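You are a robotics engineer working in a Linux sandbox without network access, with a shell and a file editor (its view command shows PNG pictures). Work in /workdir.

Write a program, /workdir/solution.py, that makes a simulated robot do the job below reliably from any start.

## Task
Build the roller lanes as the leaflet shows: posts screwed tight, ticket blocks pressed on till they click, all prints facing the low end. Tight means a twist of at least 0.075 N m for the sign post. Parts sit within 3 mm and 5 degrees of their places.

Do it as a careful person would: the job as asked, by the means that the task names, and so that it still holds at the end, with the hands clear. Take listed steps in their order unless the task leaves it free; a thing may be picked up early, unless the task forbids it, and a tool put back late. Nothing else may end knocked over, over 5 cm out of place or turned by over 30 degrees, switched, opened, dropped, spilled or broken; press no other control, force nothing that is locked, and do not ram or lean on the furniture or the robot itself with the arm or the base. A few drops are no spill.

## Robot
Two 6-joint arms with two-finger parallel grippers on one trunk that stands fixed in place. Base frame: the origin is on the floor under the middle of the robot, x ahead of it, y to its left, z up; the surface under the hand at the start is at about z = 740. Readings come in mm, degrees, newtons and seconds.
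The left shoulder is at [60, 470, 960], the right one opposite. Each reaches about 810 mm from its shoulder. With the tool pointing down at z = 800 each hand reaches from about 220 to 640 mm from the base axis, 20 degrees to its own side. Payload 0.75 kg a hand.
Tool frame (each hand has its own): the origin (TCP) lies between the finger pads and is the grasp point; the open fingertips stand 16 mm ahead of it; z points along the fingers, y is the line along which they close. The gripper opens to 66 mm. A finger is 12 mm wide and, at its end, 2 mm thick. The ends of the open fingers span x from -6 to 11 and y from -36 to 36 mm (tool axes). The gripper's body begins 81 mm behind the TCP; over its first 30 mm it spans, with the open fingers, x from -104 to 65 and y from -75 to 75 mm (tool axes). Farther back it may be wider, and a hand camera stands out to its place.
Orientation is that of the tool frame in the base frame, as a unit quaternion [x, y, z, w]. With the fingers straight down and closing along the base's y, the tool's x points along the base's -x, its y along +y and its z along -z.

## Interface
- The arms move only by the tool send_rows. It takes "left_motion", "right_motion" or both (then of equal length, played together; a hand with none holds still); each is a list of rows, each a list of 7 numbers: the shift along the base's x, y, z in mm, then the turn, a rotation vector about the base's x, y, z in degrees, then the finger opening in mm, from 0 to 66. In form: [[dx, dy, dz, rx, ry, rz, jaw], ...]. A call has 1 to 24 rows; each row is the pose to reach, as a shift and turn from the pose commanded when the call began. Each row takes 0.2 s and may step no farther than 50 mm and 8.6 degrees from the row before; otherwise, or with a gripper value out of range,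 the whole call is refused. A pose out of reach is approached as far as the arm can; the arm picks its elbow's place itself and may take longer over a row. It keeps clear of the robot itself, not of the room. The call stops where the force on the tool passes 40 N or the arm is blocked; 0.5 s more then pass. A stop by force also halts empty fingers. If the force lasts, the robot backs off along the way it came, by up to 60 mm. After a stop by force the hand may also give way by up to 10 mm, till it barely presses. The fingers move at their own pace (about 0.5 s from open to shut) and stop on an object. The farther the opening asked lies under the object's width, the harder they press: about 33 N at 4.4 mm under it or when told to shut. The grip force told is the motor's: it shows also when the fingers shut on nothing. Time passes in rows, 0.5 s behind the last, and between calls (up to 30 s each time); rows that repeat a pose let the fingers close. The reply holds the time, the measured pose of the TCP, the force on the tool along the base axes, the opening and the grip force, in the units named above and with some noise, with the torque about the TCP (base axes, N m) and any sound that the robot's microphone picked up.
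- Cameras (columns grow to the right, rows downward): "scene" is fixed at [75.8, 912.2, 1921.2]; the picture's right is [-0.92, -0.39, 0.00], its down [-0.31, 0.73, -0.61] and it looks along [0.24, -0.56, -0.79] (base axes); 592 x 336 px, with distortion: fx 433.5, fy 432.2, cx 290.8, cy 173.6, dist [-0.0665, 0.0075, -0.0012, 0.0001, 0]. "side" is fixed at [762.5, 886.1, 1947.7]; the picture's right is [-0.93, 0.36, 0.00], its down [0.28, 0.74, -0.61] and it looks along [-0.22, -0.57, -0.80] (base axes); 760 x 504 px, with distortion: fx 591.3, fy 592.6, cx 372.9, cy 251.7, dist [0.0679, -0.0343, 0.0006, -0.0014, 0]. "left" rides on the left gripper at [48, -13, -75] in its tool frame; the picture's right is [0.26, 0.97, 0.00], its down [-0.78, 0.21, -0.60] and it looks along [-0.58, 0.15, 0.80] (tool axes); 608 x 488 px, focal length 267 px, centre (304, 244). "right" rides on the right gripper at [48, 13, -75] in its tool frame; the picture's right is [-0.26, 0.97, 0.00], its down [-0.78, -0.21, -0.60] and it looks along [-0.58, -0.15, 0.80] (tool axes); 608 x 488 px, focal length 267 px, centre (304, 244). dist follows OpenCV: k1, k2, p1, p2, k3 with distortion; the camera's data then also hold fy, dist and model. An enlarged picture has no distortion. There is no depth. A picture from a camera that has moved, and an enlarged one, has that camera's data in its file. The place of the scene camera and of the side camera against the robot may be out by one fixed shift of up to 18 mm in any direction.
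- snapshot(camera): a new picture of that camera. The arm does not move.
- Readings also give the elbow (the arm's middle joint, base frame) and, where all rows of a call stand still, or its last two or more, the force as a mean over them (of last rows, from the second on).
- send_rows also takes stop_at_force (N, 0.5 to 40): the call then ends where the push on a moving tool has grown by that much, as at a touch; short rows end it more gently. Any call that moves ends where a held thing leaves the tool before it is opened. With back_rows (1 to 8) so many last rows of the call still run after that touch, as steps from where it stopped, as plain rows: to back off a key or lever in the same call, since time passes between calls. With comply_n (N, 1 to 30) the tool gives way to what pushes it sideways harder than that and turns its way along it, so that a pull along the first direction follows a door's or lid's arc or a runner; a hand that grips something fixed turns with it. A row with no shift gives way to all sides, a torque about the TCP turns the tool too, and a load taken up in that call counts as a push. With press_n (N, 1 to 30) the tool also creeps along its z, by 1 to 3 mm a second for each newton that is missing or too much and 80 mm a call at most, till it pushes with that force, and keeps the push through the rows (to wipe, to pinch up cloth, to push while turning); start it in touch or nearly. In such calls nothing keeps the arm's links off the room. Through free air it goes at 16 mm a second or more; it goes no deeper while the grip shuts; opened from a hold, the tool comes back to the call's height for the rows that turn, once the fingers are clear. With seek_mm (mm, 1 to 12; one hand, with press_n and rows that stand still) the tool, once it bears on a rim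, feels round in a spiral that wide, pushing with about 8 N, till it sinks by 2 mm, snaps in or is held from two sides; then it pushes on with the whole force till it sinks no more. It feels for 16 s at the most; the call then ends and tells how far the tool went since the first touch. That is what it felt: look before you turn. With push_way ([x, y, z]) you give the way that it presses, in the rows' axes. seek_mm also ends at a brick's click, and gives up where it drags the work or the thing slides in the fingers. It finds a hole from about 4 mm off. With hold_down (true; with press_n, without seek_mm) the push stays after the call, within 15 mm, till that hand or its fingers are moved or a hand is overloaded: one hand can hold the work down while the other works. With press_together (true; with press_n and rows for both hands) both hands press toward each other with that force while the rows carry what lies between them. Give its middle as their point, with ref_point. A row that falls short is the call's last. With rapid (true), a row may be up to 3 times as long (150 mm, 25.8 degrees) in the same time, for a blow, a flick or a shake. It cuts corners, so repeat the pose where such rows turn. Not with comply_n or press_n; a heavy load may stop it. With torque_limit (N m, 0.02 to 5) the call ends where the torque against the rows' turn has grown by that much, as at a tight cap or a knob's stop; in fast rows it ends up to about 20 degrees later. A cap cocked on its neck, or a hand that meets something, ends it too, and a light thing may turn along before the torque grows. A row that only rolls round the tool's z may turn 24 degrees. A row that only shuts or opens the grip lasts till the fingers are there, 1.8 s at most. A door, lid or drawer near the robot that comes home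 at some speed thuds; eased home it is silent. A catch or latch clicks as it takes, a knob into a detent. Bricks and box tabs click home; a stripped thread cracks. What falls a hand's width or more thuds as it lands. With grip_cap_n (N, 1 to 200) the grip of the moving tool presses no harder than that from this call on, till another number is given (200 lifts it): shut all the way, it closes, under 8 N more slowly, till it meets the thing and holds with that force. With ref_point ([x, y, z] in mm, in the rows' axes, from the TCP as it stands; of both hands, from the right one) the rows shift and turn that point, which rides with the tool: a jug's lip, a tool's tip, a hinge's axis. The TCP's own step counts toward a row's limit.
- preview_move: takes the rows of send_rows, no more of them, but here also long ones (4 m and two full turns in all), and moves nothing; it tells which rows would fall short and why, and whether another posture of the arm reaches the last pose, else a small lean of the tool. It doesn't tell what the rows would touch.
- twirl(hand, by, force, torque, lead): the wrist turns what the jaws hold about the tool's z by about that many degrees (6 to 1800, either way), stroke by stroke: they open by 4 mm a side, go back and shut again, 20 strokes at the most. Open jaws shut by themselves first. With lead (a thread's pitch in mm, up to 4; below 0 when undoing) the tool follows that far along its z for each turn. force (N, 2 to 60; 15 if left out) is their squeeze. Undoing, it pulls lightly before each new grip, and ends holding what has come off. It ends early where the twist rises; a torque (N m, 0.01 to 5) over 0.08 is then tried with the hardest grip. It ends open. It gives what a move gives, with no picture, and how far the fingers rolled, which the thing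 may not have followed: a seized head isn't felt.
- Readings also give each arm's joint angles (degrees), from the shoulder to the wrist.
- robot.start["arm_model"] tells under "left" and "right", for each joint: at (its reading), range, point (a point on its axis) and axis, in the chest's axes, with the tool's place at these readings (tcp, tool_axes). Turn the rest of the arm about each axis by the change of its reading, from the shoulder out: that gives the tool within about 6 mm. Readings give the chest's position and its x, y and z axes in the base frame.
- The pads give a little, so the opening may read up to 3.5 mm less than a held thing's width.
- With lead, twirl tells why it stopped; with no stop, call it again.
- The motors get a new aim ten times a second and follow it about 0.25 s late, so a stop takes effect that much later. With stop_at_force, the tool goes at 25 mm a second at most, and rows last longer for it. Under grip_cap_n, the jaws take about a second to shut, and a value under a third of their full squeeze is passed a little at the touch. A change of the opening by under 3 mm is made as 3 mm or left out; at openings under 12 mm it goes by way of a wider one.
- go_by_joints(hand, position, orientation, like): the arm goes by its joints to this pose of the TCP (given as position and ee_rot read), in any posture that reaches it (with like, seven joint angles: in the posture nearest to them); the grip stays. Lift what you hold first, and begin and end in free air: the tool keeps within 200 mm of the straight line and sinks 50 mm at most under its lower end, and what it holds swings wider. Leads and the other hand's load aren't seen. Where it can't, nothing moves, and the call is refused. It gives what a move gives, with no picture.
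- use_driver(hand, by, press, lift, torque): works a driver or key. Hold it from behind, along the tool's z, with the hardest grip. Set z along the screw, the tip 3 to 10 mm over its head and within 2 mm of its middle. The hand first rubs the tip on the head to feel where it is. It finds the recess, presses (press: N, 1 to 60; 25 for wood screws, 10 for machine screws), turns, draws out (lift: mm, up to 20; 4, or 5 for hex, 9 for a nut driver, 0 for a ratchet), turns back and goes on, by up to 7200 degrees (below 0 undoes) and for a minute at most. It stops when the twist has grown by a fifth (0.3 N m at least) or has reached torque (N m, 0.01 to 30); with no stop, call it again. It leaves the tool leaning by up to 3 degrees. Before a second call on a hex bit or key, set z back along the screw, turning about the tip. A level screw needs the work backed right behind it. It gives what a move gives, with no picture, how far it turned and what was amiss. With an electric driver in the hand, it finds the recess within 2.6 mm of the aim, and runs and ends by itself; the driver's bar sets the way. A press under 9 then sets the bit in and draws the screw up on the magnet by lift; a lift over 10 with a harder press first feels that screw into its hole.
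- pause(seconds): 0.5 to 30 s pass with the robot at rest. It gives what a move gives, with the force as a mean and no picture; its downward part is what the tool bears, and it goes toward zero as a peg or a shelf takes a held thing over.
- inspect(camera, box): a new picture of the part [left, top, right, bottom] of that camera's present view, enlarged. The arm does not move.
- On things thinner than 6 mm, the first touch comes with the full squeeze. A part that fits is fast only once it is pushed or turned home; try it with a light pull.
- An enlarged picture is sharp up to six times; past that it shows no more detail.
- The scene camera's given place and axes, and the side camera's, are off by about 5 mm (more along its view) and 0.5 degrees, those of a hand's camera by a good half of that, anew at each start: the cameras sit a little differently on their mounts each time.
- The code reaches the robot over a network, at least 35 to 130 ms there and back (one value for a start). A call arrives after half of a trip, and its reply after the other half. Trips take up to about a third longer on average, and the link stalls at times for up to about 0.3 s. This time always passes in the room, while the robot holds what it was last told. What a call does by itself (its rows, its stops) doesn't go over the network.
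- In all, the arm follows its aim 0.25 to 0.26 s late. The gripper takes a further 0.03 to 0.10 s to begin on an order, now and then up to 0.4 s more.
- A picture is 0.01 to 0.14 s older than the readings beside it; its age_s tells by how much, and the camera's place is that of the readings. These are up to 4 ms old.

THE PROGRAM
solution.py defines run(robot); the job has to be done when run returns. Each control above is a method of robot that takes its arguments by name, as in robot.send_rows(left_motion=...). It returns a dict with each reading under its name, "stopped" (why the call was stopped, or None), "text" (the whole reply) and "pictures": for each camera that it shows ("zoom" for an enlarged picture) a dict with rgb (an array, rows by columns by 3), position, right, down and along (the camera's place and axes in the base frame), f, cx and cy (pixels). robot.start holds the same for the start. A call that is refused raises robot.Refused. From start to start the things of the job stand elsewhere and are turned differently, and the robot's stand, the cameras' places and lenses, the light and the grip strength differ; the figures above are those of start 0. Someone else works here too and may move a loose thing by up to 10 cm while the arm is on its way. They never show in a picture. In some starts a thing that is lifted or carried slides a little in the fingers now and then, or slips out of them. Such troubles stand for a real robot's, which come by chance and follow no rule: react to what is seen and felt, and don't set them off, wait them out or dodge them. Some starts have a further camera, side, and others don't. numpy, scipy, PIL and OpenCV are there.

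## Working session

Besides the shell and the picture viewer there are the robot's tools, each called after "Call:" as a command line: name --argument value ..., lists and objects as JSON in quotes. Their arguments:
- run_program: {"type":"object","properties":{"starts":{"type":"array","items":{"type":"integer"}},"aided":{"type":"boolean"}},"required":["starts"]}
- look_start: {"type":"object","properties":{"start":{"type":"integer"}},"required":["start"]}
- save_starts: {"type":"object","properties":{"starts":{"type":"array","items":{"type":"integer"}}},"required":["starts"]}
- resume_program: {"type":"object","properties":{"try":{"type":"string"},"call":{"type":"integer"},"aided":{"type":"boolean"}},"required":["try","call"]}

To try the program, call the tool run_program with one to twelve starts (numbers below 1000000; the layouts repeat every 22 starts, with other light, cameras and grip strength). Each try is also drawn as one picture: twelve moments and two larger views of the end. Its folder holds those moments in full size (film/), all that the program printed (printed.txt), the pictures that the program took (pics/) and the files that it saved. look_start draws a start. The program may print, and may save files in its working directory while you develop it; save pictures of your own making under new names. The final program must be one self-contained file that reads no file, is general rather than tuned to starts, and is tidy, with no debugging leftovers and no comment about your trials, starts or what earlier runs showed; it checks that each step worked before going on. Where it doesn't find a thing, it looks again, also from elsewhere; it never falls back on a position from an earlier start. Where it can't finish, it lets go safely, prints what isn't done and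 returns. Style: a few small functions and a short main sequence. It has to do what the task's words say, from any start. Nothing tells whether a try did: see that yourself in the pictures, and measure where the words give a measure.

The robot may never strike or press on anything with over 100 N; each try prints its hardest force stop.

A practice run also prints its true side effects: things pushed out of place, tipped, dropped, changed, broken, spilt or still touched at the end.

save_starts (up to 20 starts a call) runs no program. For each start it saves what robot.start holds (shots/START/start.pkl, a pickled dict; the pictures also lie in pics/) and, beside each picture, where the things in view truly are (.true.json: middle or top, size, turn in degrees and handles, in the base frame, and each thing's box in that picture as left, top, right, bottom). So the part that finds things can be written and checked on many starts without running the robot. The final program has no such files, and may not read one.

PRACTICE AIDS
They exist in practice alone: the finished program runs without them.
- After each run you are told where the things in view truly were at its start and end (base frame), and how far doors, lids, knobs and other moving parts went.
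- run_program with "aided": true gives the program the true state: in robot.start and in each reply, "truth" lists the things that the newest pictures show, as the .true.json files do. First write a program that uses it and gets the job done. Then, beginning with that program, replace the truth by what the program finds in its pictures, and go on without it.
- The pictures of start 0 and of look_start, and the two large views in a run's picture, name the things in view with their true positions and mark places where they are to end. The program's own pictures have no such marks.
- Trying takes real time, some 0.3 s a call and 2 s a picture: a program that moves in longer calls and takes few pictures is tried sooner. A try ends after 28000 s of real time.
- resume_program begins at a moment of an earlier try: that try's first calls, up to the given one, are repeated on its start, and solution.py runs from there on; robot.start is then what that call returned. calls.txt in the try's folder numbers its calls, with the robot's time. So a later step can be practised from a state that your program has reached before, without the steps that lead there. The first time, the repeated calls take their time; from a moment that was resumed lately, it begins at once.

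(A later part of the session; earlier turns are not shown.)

```bash
cd /workdir && cat src/a_geom.py src/b_shapes.py src/c_parts.py src/d_arm.py
```

```text
"""Builds the roller lane unit with two soft arms, guided by the hand cameras.

Lengths are in mm, angles in degrees, poses are 4x4 matrices in the base frame.
"""
import itertools
from collections import namedtuple
from contextlib import suppress
from copy import copy
from functools import cached_property, lru_cache

import cv2
import numpy as np
from scipy.optimize import least_squares
from scipy.spatial import ConvexHull
from scipy.spatial.transform import Rotation

TABLE = 740.0
X, Y, Z = np.eye(3)
UP = Z


class Trouble(Exception):
    """A step did not work out."""


# ---------------------------------------------------------------- geometry

def turn(vector):
    return Rotation.from_rotvec(np.radians(vector)).as_matrix()


def turn_of(matrix):
    return np.degrees(Rotation.from_matrix(matrix[..., :3, :3]).as_rotvec())


def pose(place=(0, 0, 0), by=(0, 0, 0)):
    """A pose from a place and a rotation vector or matrix."""
    result = np.eye(4)
    result[:3, 3] = place
    result[:3, :3] = by if np.ndim(by) == 2 else turn(by)
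    return result


def flat(x, y, z, yaw=0.0):
    return pose((x, y, z), (0, 0, yaw))


def yaw_of(where):
    return np.degrees(np.arctan2(where[1, 0], where[0, 0]))


def inverse(where):
    return pose(-where[:3, :3].T @ where[:3, 3], where[:3, :3].T)


def carry(where, points):
    return np.asarray(points, float) @ where[:3, :3].T + where[:3, 3]


def shifted(where, by):
    return pose(where[:3, 3] + by, where[:3, :3])


def backed(tool, by):
    return tool @ pose((0, 0, -by))


def step_of(where):
    return np.r_[where[:3, 3], turn_of(where)]


def stepped(where, step):
    return where @ pose(step[:3], step[3:])


def between(a, b, share):
    return pose(a[:3, 3] + share * (b[:3, 3] - a[:3, 3]), turn(share * turn_of(b @ inverse(a))) @ a[:3, :3])


def length(vector):
    return np.linalg.norm(vector, axis=-1)


def unit(vector):
    return np.asarray(vector) / np.maximum(length(vector), 1e-9)[..., None]


def angle(a, b):
    return np.degrees(np.arccos(np.clip(unit(a) @ unit(b), -1, 1)))


def about(point, vector):
    """A turn about an axis through a point, to put in front of a pose."""
    return pose(point, vector) @ pose(-np.asarray(point, float))


def pointing(place, heading, lean=0.0, toward=0.0):
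    """A tool pose: fingers down, camera looking along heading, fingers leaning toward a bearing."""
    upright = turn((0, 0, heading)) @ np.diag([-1.0, 1.0, -1.0])
    return pose(place, turn(turn((0, 0, toward)) @ [0, -lean, 0]) @ upright)




# ---------------------------------------------------------------- shapes

class Shape:
    """Convex solids that hide and block, and the edges that a camera sees on them.

    An edge is two ends and two face normals; with normals it shows only as an outline.
    """

    def __init__(self, solids=(), edges=()):
        self.solids, self.edges = [np.array(s, float) for s in solids], np.reshape(edges, (-1, 4, 3))

    def __add__(self, other):
        return Shape(self.solids + other.solids, np.vstack([self.edges, other.edges]))

    def at(self, where):
        edges = self.edges @ where[:3, :3].T
        edges[:, :2] += where[:3, 3]
        return Shape([carry(where, s) for s in self.solids], edges)

    @cached_property
    def planes(self):
        faces = [np.unique(ConvexHull(s).equations.round(3), axis=0) for s in self.solids]
        planes = np.tile([0, 0, 0, -1e3], (len(faces), max(map(len, faces)), 1))
        for row, face in zip(planes, faces):
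            row[:len(face)] = face
        return planes

    @cached_property
    def cloud(self):
        """Points along the ridges of the solids."""
        points = []
        for solid in self.solids:
            hull = ConvexHull(solid)
            for face, others in enumerate(hull.neighbors):
                for other in others[others > face]:
                    if hull.equations[face, :3] @ hull.equations[other, :3] < 0.999:
                        a, b = solid[np.intersect1d(hull.simplices[face], hull.simplices[other])]
                        points += list(np.linspace(a, b, int(length(b - a) / 7) + 2))
        return np.unique(np.round(points, 2), axis=0)

    def hides(self, eye, points):
        height = (self.planes[..., :3] @ eye + self.planes[..., 3])[..., None]
        slope = self.planes[..., :3] @ (points - eye).T
        share = -height / np.where(abs(slope) < 1e-9, 1e-9, slope)
        enter = np.where(slope <= -1e-9, share, 0).max(1).clip(0)
        leave = np.where(slope > -1e-9, share, 1).min(1).clip(None, 1)
        return ((leave - enter) * length(points - eye) > 0.7).any(0)

    def distance(self, points):
        return (self.planes[..., :3] @ points.T + self.planes[..., 3:]).max(1).min(0)


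def lines(pairs):
    return Shape(edges=[(a, b, (0, 0, 0), (0, 0, 0)) for a, b in pairs])


def loop(points):
    return lines(zip(points, np.roll(points, -1, axis=0)))


def corners(xs, ys, zs):
    return np.array(list(itertools.product(xs, ys, zs)), float)


def rectangle(xs, ys, z):
    return loop(corners(xs, ys, [z])[[0, 1, 3, 2]])


def box(xs, ys, zs):
    points = corners(xs, ys, zs)
    return (Shape([points]) + rectangle(xs, ys, zs[0]) + rectangle(xs, ys, zs[1])
            + lines(zip(points[::2], points[1::2])))


def ring(radius, z, sides=24, first=0.0):
    turns = 2 * np.pi * (np.arange(sides) + first) / sides
    return np.c_[radius * np.cos(turns), radius * np.sin(turns), np.full(sides, z)]


def round_part(*profile):
    """A convex body of revolution about z, from pairs of radius and height."""
    shape = Shape([np.vstack([ring(r, z, 12) for r, z in profile])])
    for (r0, z0), (r1, z1) in zip(profile, profile[1:]):
        normals = [ring(z1 - z0, r0 - r1, first=half) for half in (-0.5, 0.5)]
        shape += Shape(edges=np.stack([ring(r0, z0), ring(r1, z1), *normals], 1))
    return sum((loop(ring(r, z)) for r, z in profile), shape)


def comb(half, top, floor):
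    """A plate across x that stands on a floor, from the (y, z) points of its upper outline."""
    outline = [(top[0][0], floor), *top, (top[-1][0], floor)]
    sides = [np.insert(outline, 0, x, axis=1) for x in (-half, half)]
    strips = [[(x, y, z) for x in (-half, half) for y, high in pair for z in (floor, high)]
              for pair in zip(top, top[1:]) if pair[1][0] > pair[0][0]]
    return Shape(strips) + loop(sides[0]) + loop(sides[1]) + lines(zip(*sides))


# ---------------------------------------------------------------- the gripper and the parts

@lru_cache(maxsize=64)
def fingers(opening):
    tip = np.vstack([corners((-4, 10), (-1, 2.5), [17]), corners((-16, 21), (3, 22), [-40])])
    root = np.vstack([corners((-17, 26), (3, 25), (-42, -55)), corners((-17, 22), (4, 27), (-38, -72))])
    return Shape([(part + [0, opening / 2, 0]) * [1, side, 1] for part in (tip, root) for side in (-1, 1)])


def rail_top():
    points = [(-105, 53), (-102.5, 55.5), (-99, 55.5), (-96.5, 53), (-96.5, 5), (-91.5, 5), (-91.5, 53),
              (-89, 55.5), (-83, 55.5)]
    for y, z in AXLES:
        points += [(y - 6, z + 13.5), (y - 3.5, z + 11), (y - 3.5, z - 3), (y + 3.5, z - 3), (y + 3.5, z + 11),
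                   (y + 6, z + 13.5)]
    return points + [(102.5, 46.5), (105, 44)]


DECK_TOP, HOLDER_TOP = TABLE + 21.0, TABLE + 16.0
LANES, RAIL_LINES, STUD_LINE, PIN_LINE, STOP_LINE = (-48, 48), (-96, 0, 96), 126, -127, -94
AXLES = [(-60 + 48 * k, 18 + 5 * k) for k in range(4)]

STUD, PIN = round_part((4, 0), (4, 10.5), (3, 11.5)), round_part((4, 0), (4, 10), (2.5, 14))
DECK = sum([rectangle((x - 5.5, x + 5.5), ys, 0) for x in RAIL_LINES for ys in ((37.5, 82.5), (-79.5, -50.5))]
           + [peg.at(flat(x, y, 0)) for peg, y in ((STUD, STUD_LINE), (PIN, PIN_LINE)) for x in LANES],
           box((-112, 112), (-140, 140), (-18, 0)))
HOLDER = box((-20, 240), (-110, 110), (-16, 0))
MAT = box((-100, 100), (-125, 125), (0, 6))
RAIL = comb(8, rail_top(), 0)
POST = round_part((7.5, 0), (7.5, 100)) + round_part((4, 100), (4, 115.5), (2.5, 119))
STOP = box((-46, 46), (-2, 2), (0, 60)) + box((-39, 39), (-4.4, 4.4), (38.2, 45.8))
ROLLER = (round_part((9.5, -38.5), (11, -37), (11, 37), (9.5, 38.5))
          + round_part((3, 38.5), (3, 46)) + round_part((3, -46), (3, -38.5))).at(pose(by=(0, 90, 0)))
LABEL = (loop([(-27.4, -9, 1.8), (27.4, -9, 1.8), (27.4, -9, 30), (-27.4, -9, 30)])
         + lines([((-27.4, -9, 10.4), (-7.2, -9, 10.4)), ((-7.2, -9, 8.4), (27.4, -9, 8.4))]))
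SEAM = corners((-30, 30), (-9, 9), [10])[[0, 1, 3, 2]]
BLOCK = box((-30, 30), (-9, 9), (0, 32)) + LABEL + lines(zip(SEAM, SEAM[1:])) + loop(ring(4.3, 0))
HEADER = sum([loop(ring(4.3, z) + [x, 0, 0]) for x in LANES for z in (0, 12)],
             box((-95, 95), (-14, -10), (0, 50)) + box((-95, 95), (-10, 10), (0, 12)))
# ---------------------------------------------------------------- arms

ELBOW, FOREARM, HAND = np.array([59.55, 0.0, 300.0]), 300.0, 199.7
FRICTION = np.array([0.18, 1.1, 0.45, 0.15, 0.22, 0.2])
SOFTNESS = np.array([0.38, 0.38, 0.15, 0.9, 0.3, 0.9])
LOWEST, HIGHEST = np.array([-60, -60, 14, -115, 14, -172]), np.array([140, 71.5, 170, 115, 123, 172])
REACH = 603.0
KNUCKLES = np.array([(-100, 0, -100, 1), (60, 0, -90, 1), (0, 70, -95, 1), (0, -70, -95, 1), (0, 0, -200, 1)])
TRUNK, TRUNK_GAP = np.array([-14, 116, 715]), 247


def spin(axis, degrees):
    c, s = np.cos(np.radians(degrees)), np.sin(np.radians(degrees))
    return np.array([[c, 0, s], [0, 1, 0], [-s, 0, c]] if axis == "y" else [[c, -s, 0], [s, c, 0], [0, 0, 1]])


class Arm:
    """One arm: its kinematics, its calibration and moves that allow for sag and friction."""

    def __init__(self, robot, side):
        self.robot, self.side = robot, side
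        self.sign = 1 if side == "left" else -1
        self.shoulder = np.array([60.0, 470.0 * self.sign, 960.0])
        self.home = pointing((330, 470 * self.sign, 1060), 0)
        self.offsets, self.mount_error, self.mounts, self.mishaps = np.zeros(6), np.zeros(6), [], []
        self.band, self.slack = FRICTION.copy(), np.array([0, -0.6, 0, 0, 0, 0.0])
        self.take(robot.start)
        self.aim = self.read + self.sag(self.read) + self.band * self.slack
        self.jaw, self.wood, self.snapped = 66.0, None, False

    def chain(self, q):
        """The tool's pose, the joints' axes and points on them."""
        base = spin("z", -self.sign * q[0])
        elbow = self.shoulder + base @ spin("y", q[1]) @ ELBOW
        fore = base @ spin("y", q[1] + q[2])
        wrist = elbow + FOREARM * fore[:, 2]
        hand = fore @ spin("z", -self.sign * q[3]) @ spin("y", q[4])
        tool = pose(wrist + HAND * hand[:, 2], hand @ spin("z", -self.sign * q[5]))
        axes = [-self.sign * UP, base[:, 1], base[:, 1], -self.sign * fore[:, 2], hand[:, 1], -self.sign * hand[:, 2]]
        return tool, np.array(axes), np.array([self.shoulder, self.shoulder, elbow, wrist, wrist, wrist])

    def forward(self, q):
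        return self.chain(q)[0]

    def jacobian(self, q):
        tool, axes, points = self.chain(q)
        return np.vstack([np.radians(np.cross(axes, tool[:3, 3] - points).T), axes.T])

    def stretch(self, tool):
        return length(tool[..., :3, 3] - HAND * tool[..., :3, 2] - self.shoulder)

    def joints(self, tool):
        x, y, z = (tool[..., :3, 3] - HAND * tool[..., :3, 2] - self.shoulder).T
        upper, kink = length(ELBOW), np.arctan2(ELBOW[0], ELBOW[2])
        bend = np.arccos(np.clip((x * x + y * y + z * z - upper ** 2 - FOREARM ** 2) / (2 * upper * FOREARM), -1, 1))
        lift = np.arctan2(np.hypot(x, y), z) - np.arctan2(FOREARM * np.sin(bend), upper + FOREARM * np.cos(bend))
        bearing = np.arctan2(y, x)
        rest = Rotation.from_euler("YZ", -np.stack([lift + bend, bearing], -1)).as_matrix() @ tool[..., :3, :3]
        return np.degrees(np.stack([
            -self.sign * bearing, lift - kink, bend + kink, -self.sign * np.arctan2(rest[..., 1, 2], rest[..., 0, 2]),
            np.arccos(np.clip(rest[..., 2, 2], -1, 1)), -self.sign * np.arctan2(rest[..., 2, 1], -rest[..., 2, 0])], -1))

    def spare(self, tool):
        """How far a pose lies inside the arm's range and off the trunk, in mm or in degrees of a joint."""
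        q, stretch = self.joints(tool) - self.offsets, self.stretch(tool)
        gap = length((abs(KNUCKLES @ np.swapaxes(tool, -1, -2))[..., :3] - TRUNK).clip(0)).min(-1) - TRUNK_GAP
        return np.min([np.minimum(q - LOWEST, HIGHEST - q).min(-1), REACH - stretch, stretch - 200, gap], 0)

    def sag(self, q):
        _, _, points = self.chain(q)
        elbow, wrist = length(points[2:4, :2] - self.shoulder[:2])
        return np.array([0, -0.0028 * wrist - 0.0002 * elbow, -0.001 * (wrist - elbow), 0, 0, 0])

    def take(self, reply):
        self.reply, self.width = reply, reply[self.side + "_width"]
        self.force = np.array(reply[self.side + "_force"])
        q = np.delete(reply[self.side + "_joint angles"], 2)
        told = pose(reply[self.side + "_position"], Rotation.from_quat(reply[self.side + "_ee_rot"]).as_matrix())
        model, weight = self.forward(q), np.repeat([10.0, 14.0], 3)
        miss = np.r_[told[:3, 3] - model[:3, 3], turn_of(told @ inverse(model))]
        jac = self.jacobian(q) * weight[:, None]
        self.read = q + np.linalg.solve(jac.T @ jac + np.eye(6) / 0.04 ** 2, jac.T @ (miss * weight))

    @property
    def tool(self):
        return self.forward(self.read + self.offsets)

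    place = tool

    @property
    def lens(self):
        """The camera's pose in the tool frame."""
        told = np.mean(self.mounts[:12], axis=0)
        return stepped(pose(told[:3], told[3:]), self.mount_error)

    def rows(self, aims):
        """Takes as many joint aims off a list as one call can play, and gives their rows."""
        start = last = self.forward(self.aim)
        rows = []
        while aims and len(rows) < 22:
            self.aim = aims.pop(0)
            goal = self.forward(self.aim)
            parts = int(max(length(goal[:3, 3] - last[:3, 3]) / 48, length(turn_of(goal @ inverse(last))) / 8.3)) + 1
            for row in (between(last, goal, (k + 1) / parts) for k in range(parts)):
                rows.append(np.r_[row[:3, 3] - start[:3, 3], turn_of(row @ inverse(start)), self.jaw].tolist())
            last = goal
        return rows

    def heed(self, reply):
        self.take(reply)
        self.snapped |= "snap" in reply["text"]
        if reply["stopped"]:
            self.slack = np.zeros(6)
            self.aim = self.read + self.sag(self.read)
            raise Trouble("the %s arm was stopped: %s" % (self.side, reply["stopped"]))

    def send(self, aims):
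        aims = list(aims)
        while aims:
            self.heed(self.robot.send_rows(**{self.side + "_motion": self.rows(aims)}))

    def effort(self, q, force, point):
        """How far the joints' aims must lead for the hand to push with a force at a point of the tool."""
        tool, axes, points = self.chain(q)
        return SOFTNESS * (np.cross(axes, carry(tool, point) - points) @ force) / 1000

    def aims(self, path, push=None, point=(0, 0, 0)):
        """The aims that lead the arm along true joint angles, pushing with a force if one is given."""
        last, aims = self.read, []
        for q in path:
            q = q - self.offsets
            self.slack = np.clip(self.slack + (q - last) / 0.06, -1, 1)
            aims.append(q + self.sag(q) + self.band * self.slack + (0 if push is None else self.effort(q, push, point)))
            last = q
        return aims

    def follow(self, path, push=None, point=(0, 0, 0)):
        """Follows true joint angles; in free air the end reading corrects the account of the aim."""
        before = self.read
        self.send(self.aims(path, push, point))
        if push is None:
            loose = np.clip((self.aim - self.read - self.sag(self.read)) / self.band, -1, 1)
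            self.slack = np.where((abs(self.read - before) > 0.12) & (abs(self.slack) > 0.99), self.slack, loose)
            self.aim = self.read + self.sag(self.read) + self.band * self.slack

    def line(self, goal, pace=25.0, push=None, point=(0, 0, 0)):
        start = self.tool
        rows = max(length(goal[:3, 3] - start[:3, 3]) / pace, length(turn_of(goal @ inverse(start))) / 6)
        self.follow([self.joints(between(start, goal, s)) for s in eased(rows)], push, point)

    def swing(self, *goals, pace=35.0):
        """Goes through some poses, straight in its joints."""
        start, path = self.read + self.offsets, []
        for end in map(self.joints, goals):
            marks = [self.forward(q) for q in np.linspace(start, end, 6)]
            rows = sum(max(length(b[:3, 3] - a[:3, 3]) / pace, length(turn_of(b @ inverse(a))) / 7.5)
                       for a, b in zip(marks, marks[1:]))
            path += [start + s * (end - start) for s in eased(rows)]
            start = end
        self.follow(path)

    def miss(self, goal, point=(0, 0, 0)):
        return carry(goal, point) - carry(self.tool, point)

    def settle(self, goal, within=0.7, point=(0, 0, 0), tries=8):
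        """Nudges the arm till a point that rides with the tool is at its goal."""
        for _ in range(tries):
            if length(self.miss(goal, point)) < within and length(turn_of(goal @ inverse(self.tool))) < 0.8:
                return True
            self.follow([self.joints(goal)])
        return False

    def approach(self, goal, point=(0, 0, 0), within=0.5, tries=8, way=-UP):
        """Comes to a pose one way with all joints' play taken up, anew till a point of the tool is in line."""
        q = self.joints(goal)
        run = q - self.joints(shifted(goal, -9 * way))
        ways = np.where(run < 0, -1, 1)
        run = ways * np.maximum(abs(run), [0.5, 0.5, 0.8, 1, 1, 1])
        aim = q - self.offsets + self.sag(q)
        for n in range(tries):
            self.send([aim - share * run + self.band * ways * (1 if share < 1 else -1)
                       for share in (1, 1, 0.7, 0.4, 0.15, 0)])
            self.slack = 1.0 * ways
            miss = self.miss(goal, point)
            if length(np.cross(miss, way)) < within * (1 + n / 10) and abs(miss @ way) < 1.5:
                break
            aim = aim + (q - self.offsets - self.read) / (n + 1.5)

    def advance(self, start, goal, pace):
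        """Goes on from one pose to the next with the lead that the aim has now."""
        path = np.array([between(start, goal, s) for s in eased(length((goal - start)[:3, 3]) / pace)])
        self.send(self.aim + self.joints(path) - self.joints(start))

    def press(self, force, point=(0, 0, 0)):
        """Pushes with about this force from where the hand stands."""
        lead = self.effort(self.read, force, point)
        aim = self.read + self.sag(self.read) + lead + self.band * np.clip(lead / 0.2, -1, 1)
        self.send(np.linspace(self.aim, aim, 5)[1:])

    def relax(self):
        self.slack = np.zeros(6)
        self.send(np.linspace(self.aim, self.read + self.sag(self.read), 3)[1:])

    def grip(self, jaw):
        if jaw != self.jaw:
            self.jaw = float(np.clip(jaw, 0, 66))
            self.send([self.aim] * (1 if jaw else 2))


def eased(rows):
    """Shares of a move, with a soft start and end."""
    if rows <= 0.3:
        return [1.0]
    count = int(np.ceil(rows)) + 2
    speed = np.minimum(np.minimum(np.arange(1, count + 1) / 2, np.arange(count, 0, -1) / 3), 1)
    return np.cumsum(speed) / speed.sum()
```

```bash
cd /workdir && cat src/e_sight.py src/f_calib.py src/g_world.py
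```

```text
# ---------------------------------------------------------------- pictures

class View:
    """A picture from a hand camera, with the place that the arm's calibration gives it."""

    def __init__(self, arm, picture):
        self.arm, self.read, self.width, self.rgb = arm, arm.read, arm.width, picture["rgb"]
        self.focal, self.centre = picture["f"], np.array([picture["cx"], picture["cy"]]) - 0.5
        self.size = np.array(self.rgb.shape[1::-1])
        axes = Rotation.from_matrix(np.column_stack([picture[k] for k in ("right", "down", "along")]))
        arm.mounts.append(step_of(inverse(arm.forward(arm.read)) @ pose(picture["position"], axes.as_matrix())))
        self.blind = fingers(self.width)
        self.smooth = cv2.GaussianBlur(self.rgb.astype(np.float32), (0, 0), 0.8)

    @property
    def tool(self):
        return self.arm.forward(self.read + self.arm.offsets)

    @property
    def camera(self):
        return self.tool @ self.arm.lens

    def pixels(self, points):
        """Where points given in the camera's frame show."""
        return points[..., :2] / np.maximum(points[..., 2:], 1.0) * self.focal + self.centre

    def cover(self, shape, where):
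        """The pixels that a shape covers, from its pose in the camera's frame."""
        mask = np.zeros(self.size[::-1], np.uint8)
        for solid in shape.solids:
            cv2.fillConvexPoly(mask, cv2.convexHull(self.pixels(carry(where, solid)).astype(np.int32)), 1)
        return mask

    @cached_property
    def clear(self):
        """The pixels that the fingers, and what they hold, leave free."""
        mask = self.cover(self.blind, inverse(self.arm.lens))
        mask[[0, -1]] = mask[:, [0, -1]] = 1
        return cv2.dilate(mask, np.ones((7, 7), np.uint8)) == 0

    def behind(self, load):
        """The same view, blind where a held part shows."""
        view = copy(self)
        if load:
            view.blind += load.shape.at(load.local)
            vars(view).pop("clear", None)
        return view

    def pick(self, image, pixels):
        column, row = np.moveaxis(np.clip(np.rint(pixels), 0, self.size - 1).astype(int), -1, 0)
        return image[row, column]

    def shows(self, points):
        return (points[..., 2] > 15) & self.pick(self.clear, self.pixels(points))

    def samples(self, shape, where, hiders=(), step=5.0):
        """Points on a shape's edges that should show here, and the edges' directions."""
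        local = inverse(self.camera) @ where
        eye = inverse(local)[:3, 3]
        a, b, one, other = shape.edges.transpose(1, 0, 2)
        live = ((a - eye) * one).sum(1) * ((a - eye) * other).sum(1) <= 0
        a, b = a[live], b[live]
        near, far = carry(local, a), carry(local, b)
        spans = length(np.cross(near, far)) / np.maximum(length(near + far) / 2, 60) ** 2 * self.focal
        ends = np.cumsum(spans)
        marks = np.arange(step / 2, ends[-1], step)
        edge = np.searchsorted(ends, marks)
        points = b[edge] + ((ends[edge] - marks) / spans[edge])[:, None] * (a - b)[edge]
        keep = self.shows(carry(local, points))
        for other_shape, other_place in [(shape, where), *hiders]:
            into = inverse(other_place) @ where
            keep[keep] = ~other_shape.hides(carry(into, eye), carry(into, points[keep]))
        return points[keep], unit(b - a)[edge][keep]

    def across(self, local, points, along):
        """The pixels of edge points and the edges' normals in the picture."""
        at = self.pixels(carry(local, points))
        way = unit(self.pixels(carry(local, points + along)) - at)
        return at, way[:, ::-1] * [-1, 1]

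    def nearest_edges(self, at, normal, reach):
        """For each pixel the best edge along its normal, and how plain that edge is."""
        steps = np.arange(-reach - 1.5, reach + 1.6, 0.5)
        spots = at[:, None] + steps[:, None] * normal[:, None]
        sideways = normal[:, None, ::-1] * [1.5, -1.5]
        colours = np.mean([cv2.remap(self.smooth, (spots + k * sideways).astype(np.float32), None, cv2.INTER_LINEAR,
                                     borderMode=cv2.BORDER_REPLICATE) for k in (-1, 0, 1)], axis=0)
        change = length(colours[:, 2:] - colours[:, :-2])
        before, middle, after = change[:, :-2], change[:, 1:-1], change[:, 2:]
        contrast = middle / (colours[:, 2:-2].mean(2) + 25)
        worth = ((middle >= before) & (middle > after) & (contrast > 0.035)) * np.sqrt(contrast.clip(0, 0.4))
        best = np.arange(len(at)), (worth * np.exp(-(steps[2:-2] / reach) ** 2)).argmax(1)
        bend = np.minimum(before[best] - 2 * middle[best] + after[best], -1e-6)
        shift = steps[2:-2][best[1]] + (0.25 * (before[best] - after[best]) / bend).clip(-0.5, 0.5)
        return at + shift[:, None] * normal, (worth[best] > 0) * np.minimum(contrast[best] / 0.12, 1)

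    @cached_property
    def tints(self):
        """Red and blue against green, and the green itself, as logarithms."""
        return np.log(self.smooth + 4) @ np.float32([[1, 0, 0], [-1, -1, 1], [0, 1, 0]])

    @cached_property
    def colours(self):
        """Masks of the colours of the job, with the table's wood for a white balance."""
        wooden = (abs(self.tints - self.arm.wood) < (0.12, 0.15, 0.7)).all(2)
        wood = np.median(self.tints[wooden], 0) if wooden.mean() > 0.08 else self.arm.wood
        red, blue, light = np.moveaxis(self.tints - wood + (0.2, -0.32, 0), 2, 0)
        plain = (abs(red + 0.02) < 0.12) & (abs(blue) < 0.13) | (self.smooth.min(2) > 240)
        warm = red + 0.1 * (self.smooth[..., 0] > 245)
        masks = dict(wood=(abs(red - 0.2) < 0.12) & (abs(blue + 0.34) < 0.17), white=plain & (light > 0.1),
                     grey=plain & (abs(light + 0.25) < 0.5), dark=plain & (light < -0.5), blue=abs(blue - 0.4) < 0.2,
                     navy=blue > 0.62, yellow=(blue < -0.3) & (blue + 3 * red < -0.22),
                     orange=(blue < -0.33) & (warm > 0.36) & (warm - blue / 2 > 0.6),
                     red=(blue > -0.2) & (red > 0.3), pale=plain & (light > -0.5))
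        for printed in ("navy", "yellow", "orange"):
            masks[printed] = cv2.morphologyEx(np.uint8(masks[printed]), cv2.MORPH_CLOSE, np.ones((21, 21))) > 0
        return masks

    @cached_property
    def slopes(self):
        """The strongest colour change at each pixel, as a vector of length up to 1."""
        change = np.stack([cv2.Sobel(self.smooth, -1, 1 - k, k) / 8 for k in (0, 1)], -1)
        change = np.take_along_axis(change, length(change).argmax(2)[..., None, None], 2)[:, :, 0]
        contrast = length(change) / (self.smooth.mean(2) + 25)
        return unit(change) * ((contrast - 0.01) / 0.05).clip(0, 1)[..., None]


def balance(arm, views):
    """Takes the warmest of the large areas on the table to be wood, for the white balance of an arm's camera."""
    spots = corners(range(300, 800, 8), range(-700, 700, 8), [TABLE])
    seen = [(view, carry(inverse(view.camera), spots)) for view in views if view.arm is arm]
    tints = np.vstack([view.pick(view.tints, view.pixels(points[view.shows(points)])) for view, points in seen])
    tenths = np.array_split(tints[np.argsort(tints[:, 0] - tints[:, 1])], 10)
    arm.wood = np.median(tenths[7], 0)


class Fit:
    """The pose near a guess at which a shape's edges lie best on the edges in some views.

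    spread says how far off the guess may be, in mm and degrees along the shape's own axes.
    """

    def __init__(self, views, shape, guess, spread, reaches=(6, 4, 3, 2), hiders=()):
        self.place, self.share, self.count = guess, 0.0, 0
        self.knowledge = prior = np.diag(1 / np.square(spread, dtype=float))
        for reach in reaches:
            self.pairs = [p for p in (self.match(view, shape, hiders, reach) for view in views) if p]
            if not self.pairs:
                return
            for _ in range(4):
                miss, slope, plain = (np.concatenate(x) for x in zip(*(self.misses(*p) for p in self.pairs)))
                weight = plain / (1 + (miss / (0.3 * reach)) ** 2) ** 2
                self.knowledge = slope.T * weight @ slope + prior
                pull = slope.T * weight @ miss - prior @ step_of(inverse(guess) @ self.place)
                self.place = stepped(self.place, np.linalg.solve(self.knowledge, pull))
            self.weight, self.count = weight, int(np.sum((plain > 0) & (abs(miss) < 1)))
            self.share = self.count / len(miss)

    def match(self, view, shape, hiders, reach):
        points, along = view.samples(shape, self.place, hiders)
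        if len(points):
            at, normal = view.across(inverse(view.camera) @ self.place, points, along)
            return (view, points, normal, *view.nearest_edges(at, normal, reach))

    def misses(self, view, points, normal, found, plain):
        local = inverse(view.camera) @ self.place
        seen = carry(local, points)
        slope = np.c_[normal, -(normal * seen[:, :2]).sum(1) / seen[:, 2]] * view.focal / seen[:, 2:] @ local[:3, :3]
        return ((found - view.pixels(seen)) * normal).sum(1), np.c_[slope, np.radians(np.cross(points, slope))], plain

    @property
    def doubt(self):
        return np.sqrt(np.diag(np.linalg.inv(self.knowledge)))


def scan(view, shape, guess, steps, hiders=(), best=2):
    """Those steps from a guess that put the shape's edges best on the picture's."""
    points, along = view.samples(shape, guess, hiders)
    if len(points) < 8:
        return []
    points, along = (x[::len(points) // 150 + 1] for x in (points, along))
    local = inverse(view.camera) @ guess
    turns = local[:3, :3] @ turn(steps[:, 3:])
    seen = points @ turns.transpose(0, 2, 1) + carry(local, steps[:, :3])[:, None]
    at = view.pixels(seen)
    way = unit(view.pixels(seen + along @ turns.transpose(0, 2, 1)) - at)
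    slope = view.pick(view.slopes, at)
    agree = abs(way[..., 0] * slope[..., 1] - way[..., 1] * slope[..., 0]) - abs((way * slope).sum(2))
    score, found = (agree * view.pick(view.clear, at)).mean(1), []
    for _ in range(best):
        k = score.argmax()
        found.append(stepped(guess, steps[k]))
        score[length(at - at[k]).mean(1) < 3] = -1
    return found


def lattice(spread, counts):
    return np.array(list(itertools.product(*(np.linspace(-s, s, n) if n > 1 else [0] for s, n in zip(spread, counts)))))


# ---------------------------------------------------------------- calibration

def calibrate(arms, sights, deck):
    """Joint offsets, camera mounts and the deck's pose that agree with all sights of the deck.

    A sight is a view, the deck's pose in its camera and the weights of that pose.
    """
    usual = np.tile(np.r_[np.full(6, 3.0), np.full(3, 3.0), np.full(3, 0.3)], len(arms))

    def misfit(values):
        for arm, own in zip(arms, values[3:].reshape(-1, 12)):
            arm.offsets, arm.mount_error = own[:6], own[6:]
        where = flat(*values[:2], DECK_TOP, values[2])
        misses = [weights @ step_of(inverse(view.camera @ seen) @ where) for view, seen, weights in sights]
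        return np.concatenate([m / (1 + m @ m / 60) ** 0.25 for m in misses] + [values[3:] / usual])

    first = np.concatenate([deck[:2, 3], [yaw_of(deck)], *(np.r_[arm.offsets, arm.mount_error] for arm in arms)])
    values = least_squares(misfit, first, method="lm", xtol=1e-5, ftol=1e-5).x
    misses = misfit(values)[:6 * len(sights)].reshape(-1, 6)
    return flat(*values[:2], DECK_TOP, values[2]), length(misses)


def sight_of(view, fit):
    scatter = np.linalg.inv(fit.knowledge) + np.diag(np.repeat([0.25, 0.05], 3) ** 2)
    return view, inverse(view.camera) @ fit.place, np.linalg.cholesky(np.linalg.inv(scatter)).T


# ---------------------------------------------------------------- the things on the table

PALM_SPANS = [((-30, 30), (-75, 75), (-111, -78)), ((-28, 28), (-58, 58), (-78, -62)), ((-104, -30), (-25, 25), (-135, -81)),
              ((30, 66), (-32, 32), (-100, -64)), ((-42, 42), (-42, 42), (-235, -111))]
PALM = Shape([corners(*spans) for spans in PALM_SPANS])
PALM_POINTS = np.vstack([corners(*(np.linspace(a, b, (b - a) // 26 + 2) for a, b in spans)) for spans in PALM_SPANS])


@lru_cache(maxsize=32)
def hand(opening):
    return fingers(opening) + PALM


def apart(one, here, other, there):
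    """About how far two shapes are from each other."""
    into = inverse(here) @ there
    return min(one.distance(carry(into, other.cloud)).min(), other.distance(carry(inverse(into), one.cloud)).min())


def spins(axis, step):
    return np.array([pose(by=axis * degrees) for degrees in range(0, 360, step)])


def pinch(points, axis, width, depth, cost=0.0, rolls=(np.eye(4),), step=10):
    """Grips that close along an axis, from all sides: the tool's pose, the point held, the width and a cost."""
    first = np.cross(axis, Z if axis[2] == 0 else X)
    frame = pose(by=np.column_stack([first, axis, np.cross(first, axis)]))
    flips = spins(Z, 180) if len(rolls) == 1 else [np.eye(4)]
    return [(roll @ pose(point) @ frame @ flip @ tilt @ pose((-2.5, 0, -depth)), point, width, cost)
            for point in points for roll in rolls for flip in flips for tilt in spins(Y, step)]


class Kind:
    """A sort of thing: its shape, its colours, how it can lie, its way into its seat, its grips and symmetries.

    The way is the height at which it enters, the height under which it is home, and the push that it may need.
    A mark is a patch on a face (its middle and two half sides) that bears a print or a hole (1) or is plain (-1).
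    """

    def __init__(self, name, shape, colours, rests=(0 * X,), way=(0, 0, 0), grips=(), same=(np.eye(4),), marks=()):
        self.name, self.shape, self.colours, (self.entry, self.home, self.push) = name, shape, colours.split(), way
        self.same, self.marks, self.unusual = np.array(same), marks, 0.25 * (name == "header")
        self.painted = Shape(shape.solids[1:]) if name == "stop" else shape
        self.middle, self.pivot = ((cloud.min(0) + cloud.max(0)) / 2 for cloud in (shape.cloud, self.painted.cloud))
        self.rests = [pose(by=by) @ pose(-self.pivot) for by in rests]
        self.rests = [shifted(rest, -carry(rest, shape.cloud)[:, 2].min() * UP) for rest in self.rests]
        self.grips, self.points, self.widths, self.costs = (np.array([grip[k] for grip in grips]) for k in range(4))

    @cached_property
    def likeness(self):
        """For each grip a number that it shares with those that the part's symmetry makes the same."""
        return ((self.same[:, None] @ self.grips).reshape(len(self.same), -1, 16) @ np.sqrt(np.arange(2, 18))).min(0).round(3)

    def sits(self, place, seat):
        """Whether a part in this pose is true in a seat, if not yet quite down."""
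        points = carry(inverse(seat) @ place, self.shape.cloud)
        rise = np.clip((points - self.shape.cloud)[:, 2].mean(), 0, self.home)
        return self.shape.distance(points - rise * Z).max() < 4

    def opening(self, k, play=12):
        return min(self.widths[k] + play, 66)

    @lru_cache(maxsize=None)
    def fits(self, k):
        """Whether the open hand in this grip stays clear of the part itself."""
        return apart(hand(self.opening(k)), self.grips[k], self.shape, np.eye(4)) > 1.5


ROLLS, SPINS = spins(X, 15), spins(Z, 15)
BLOCK_GRIPS = (pinch([(0, 0, 21)], Y, 18, 6) + pinch([(x, 0, 24) for x in (-18, -9, 0, 9, 18)], Y, 18, 8, 0.4)
               + pinch([(x, 0, 28) for x in (-12, 0, 12)], Y, 18, 10, 1, step=5)
               + pinch([(x, 0, 16) for x in (-18, 0, 18)], Z, 32, 11, 0.2)
               + pinch([(x, y, 16) for x in (-18, 0, 18) for y in (-4, 4)], Z, 32, 11, 0.7)
               + pinch([(x, y, 16) for x in (-24, 24) for y in (-3, 3)], Z, 32, 11, 1.2)
               + pinch([(0, y, 16) for y in (-3, 3)], X, 60, 11, 2))
BLOCK_RESTS = [0 * X, 90 * X, 90 * Y, 180 * X, -90 * X, -90 * Y]
BLOCK_MARKS = [((0, -9, 16), 24 * X, 12 * Z, 1), ((0, 9, 16), 12 * Z, 24 * X, -1),
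               ((0, 0, 0), 5 * Y, 9 * X, 1), ((0, 0, 32), 9 * X, 5 * Y, -1)]
KINDS = {kind.name: kind for kind in (
    Kind("deck", DECK, "dark grey"),
    Kind("mat", MAT, "blue white"),
    Kind("holder", HOLDER, "blue grey dark red"),
    Kind("post", POST, "pale grey dark", [90 * X], (11.5, 7.5, 7), same=SPINS,
         grips=pinch([(0, 0, 70)], Y, 15, 6, 0, SPINS) + pinch([(0, 0, 92), (0, 0, 44)], Y, 15, 6, 0.3, SPINS)),
    Kind("rail", RAIL, "pale grey dark", [90 * Y, -90 * Y], (11, 2.5, 8),
         grips=pinch([(0, 12, 27), (0, -36, 22)], X, 16, 5) + pinch([(0, 60, 32), (0, -78, 42)], X, 16, 5, 0.8)
         + pinch([(0, 12, 20)], Z, 40, 10, 1)),
    Kind("roller", ROLLER, "white", way=(24.5, 9, 0), same=np.concatenate([ROLLS, ROLLS @ flat(0, 0, 0, 180)]),
         grips=pinch([(0, 0, 0)], Y, 22, 9.5, 0, ROLLS) + pinch([(0, 0, 0)], Y, 22, 13, 0.5, ROLLS)
         + pinch([(-22, 0, 0), (22, 0, 0)], Y, 22, 13, 0.8, ROLLS)),
    Kind("stop", STOP, "red", [90 * X], (50.5, 9, 0), same=spins(Z, 180),
         grips=pinch([(0, 0, 42)], Y, 9, 7) + pinch([(-24, 0, 42), (24, 0, 42)], Y, 9, 7, 0.8)
         + pinch([(-30, 0, 30), (0, 0, 30), (30, 0, 30)], Z, 60, 14, 1)),
    Kind("yellow block", BLOCK, "yellow", BLOCK_RESTS, (12, 5, 6), BLOCK_GRIPS, marks=BLOCK_MARKS),
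    Kind("orange block", BLOCK, "orange", BLOCK_RESTS, (12, 5, 6), BLOCK_GRIPS, marks=BLOCK_MARKS),
    Kind("header", HEADER, "navy", [0 * X, 90 * X, -122 * X], (19, 8, 0),
         marks=[((0, -14, 25), 75 * X, 12 * Z, 1), ((0, -10, 28), 9 * Z, 75 * X, -1)],
         grips=pinch([(0, -12, 34)], Y, 4, 4) + pinch([(-35, -12, 34), (35, -12, 34)], Y, 4, 4, 0.5)
         + pinch([(-70, -12, 34), (70, -12, 34)], Y, 4, 4, 1.2) + pinch([(x, -11, 25) for x in (-40, 0, 40)], Z, 50, 5, 1)
         + pinch([(x, -8, 25) for x in (-40, 0, 40)], Z, 50, 10, 2.5)
         + pinch([(x, -12, 43) for x in (-50, 0, 50)], Y, 4, 6, 1.5)))}


class Thing:
    """A part or a fixture; one that sits in a fixture or a hand has its pose given in that one's frame."""

    def __init__(self, kind, local, fixture=None, stray=False):
        self.kind, self.shape, self.local, self.fixture = kind, kind.shape, local, fixture
        self.examined, self.stray, self.fast, self.grip = not kind.marks, stray, False, None

    @property
    def place(self):
        return self.fixture.place @ self.local if self.fixture else self.local

    @property
    def middle(self):
        return carry(self.place, self.kind.middle)


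CORNER, CELL, SIZE = np.array([100.0, -850.0]), 2.0, np.array([425, 850])
GRID = np.dstack([*np.meshgrid(*(CORNER[k] + CELL * np.arange(SIZE[k]) for k in (0, 1))), np.zeros(SIZE[::-1])])


def cells(points):
    return np.rint((points[..., :2] - CORNER) / CELL).clip(0, SIZE - 1).astype(np.int32)


def under(image, points):
    return image[tuple(cells(points).T[::-1])].T


def grown(image, by):
    return cv2.dilate(image, cv2.getStructuringElement(cv2.MORPH_ELLIPSE, (2 * round(by / CELL) + 1,) * 2))


def heights(things, ground=TABLE):
    result = np.full(SIZE[::-1], ground, np.float32)
    solids = [carry(thing.place, solid) for thing in things for solid in thing.shape.solids]
    for solid in sorted(solids, key=lambda s: s[:, 2].max()):
        cv2.fillConvexPoly(result, cv2.convexHull(cells(solid)), solid[:, 2].max())
    return result


class Relief:
    """The heights of things over the table and the shapes in the air, for a quick test of where a hand may be."""

    def __init__(self, things, ground, aloft=()):
        tops = heights(things, ground)
        self.tops, self.aloft = {margin: grown(tops, margin) for margin in (0, 2, 4, 10)}, aloft

    def room(self, points, margin=10):
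        """How far some points keep above all that is there, or within a margin beside them."""
        above = points[:, 2] - under(self.tops[margin], points)
        return min([above.min(initial=np.inf)] + [shape.distance(carry(inverse(at), points)).min() for shape, at in self.aloft])

    def admits(self, tool, opening, least=0.5, margin=2):
        return (self.room(carry(tool, fingers(opening).cloud), margin) > least
                and self.room(carry(tool, PALM_POINTS), 10 if margin else 4) > 5)
```

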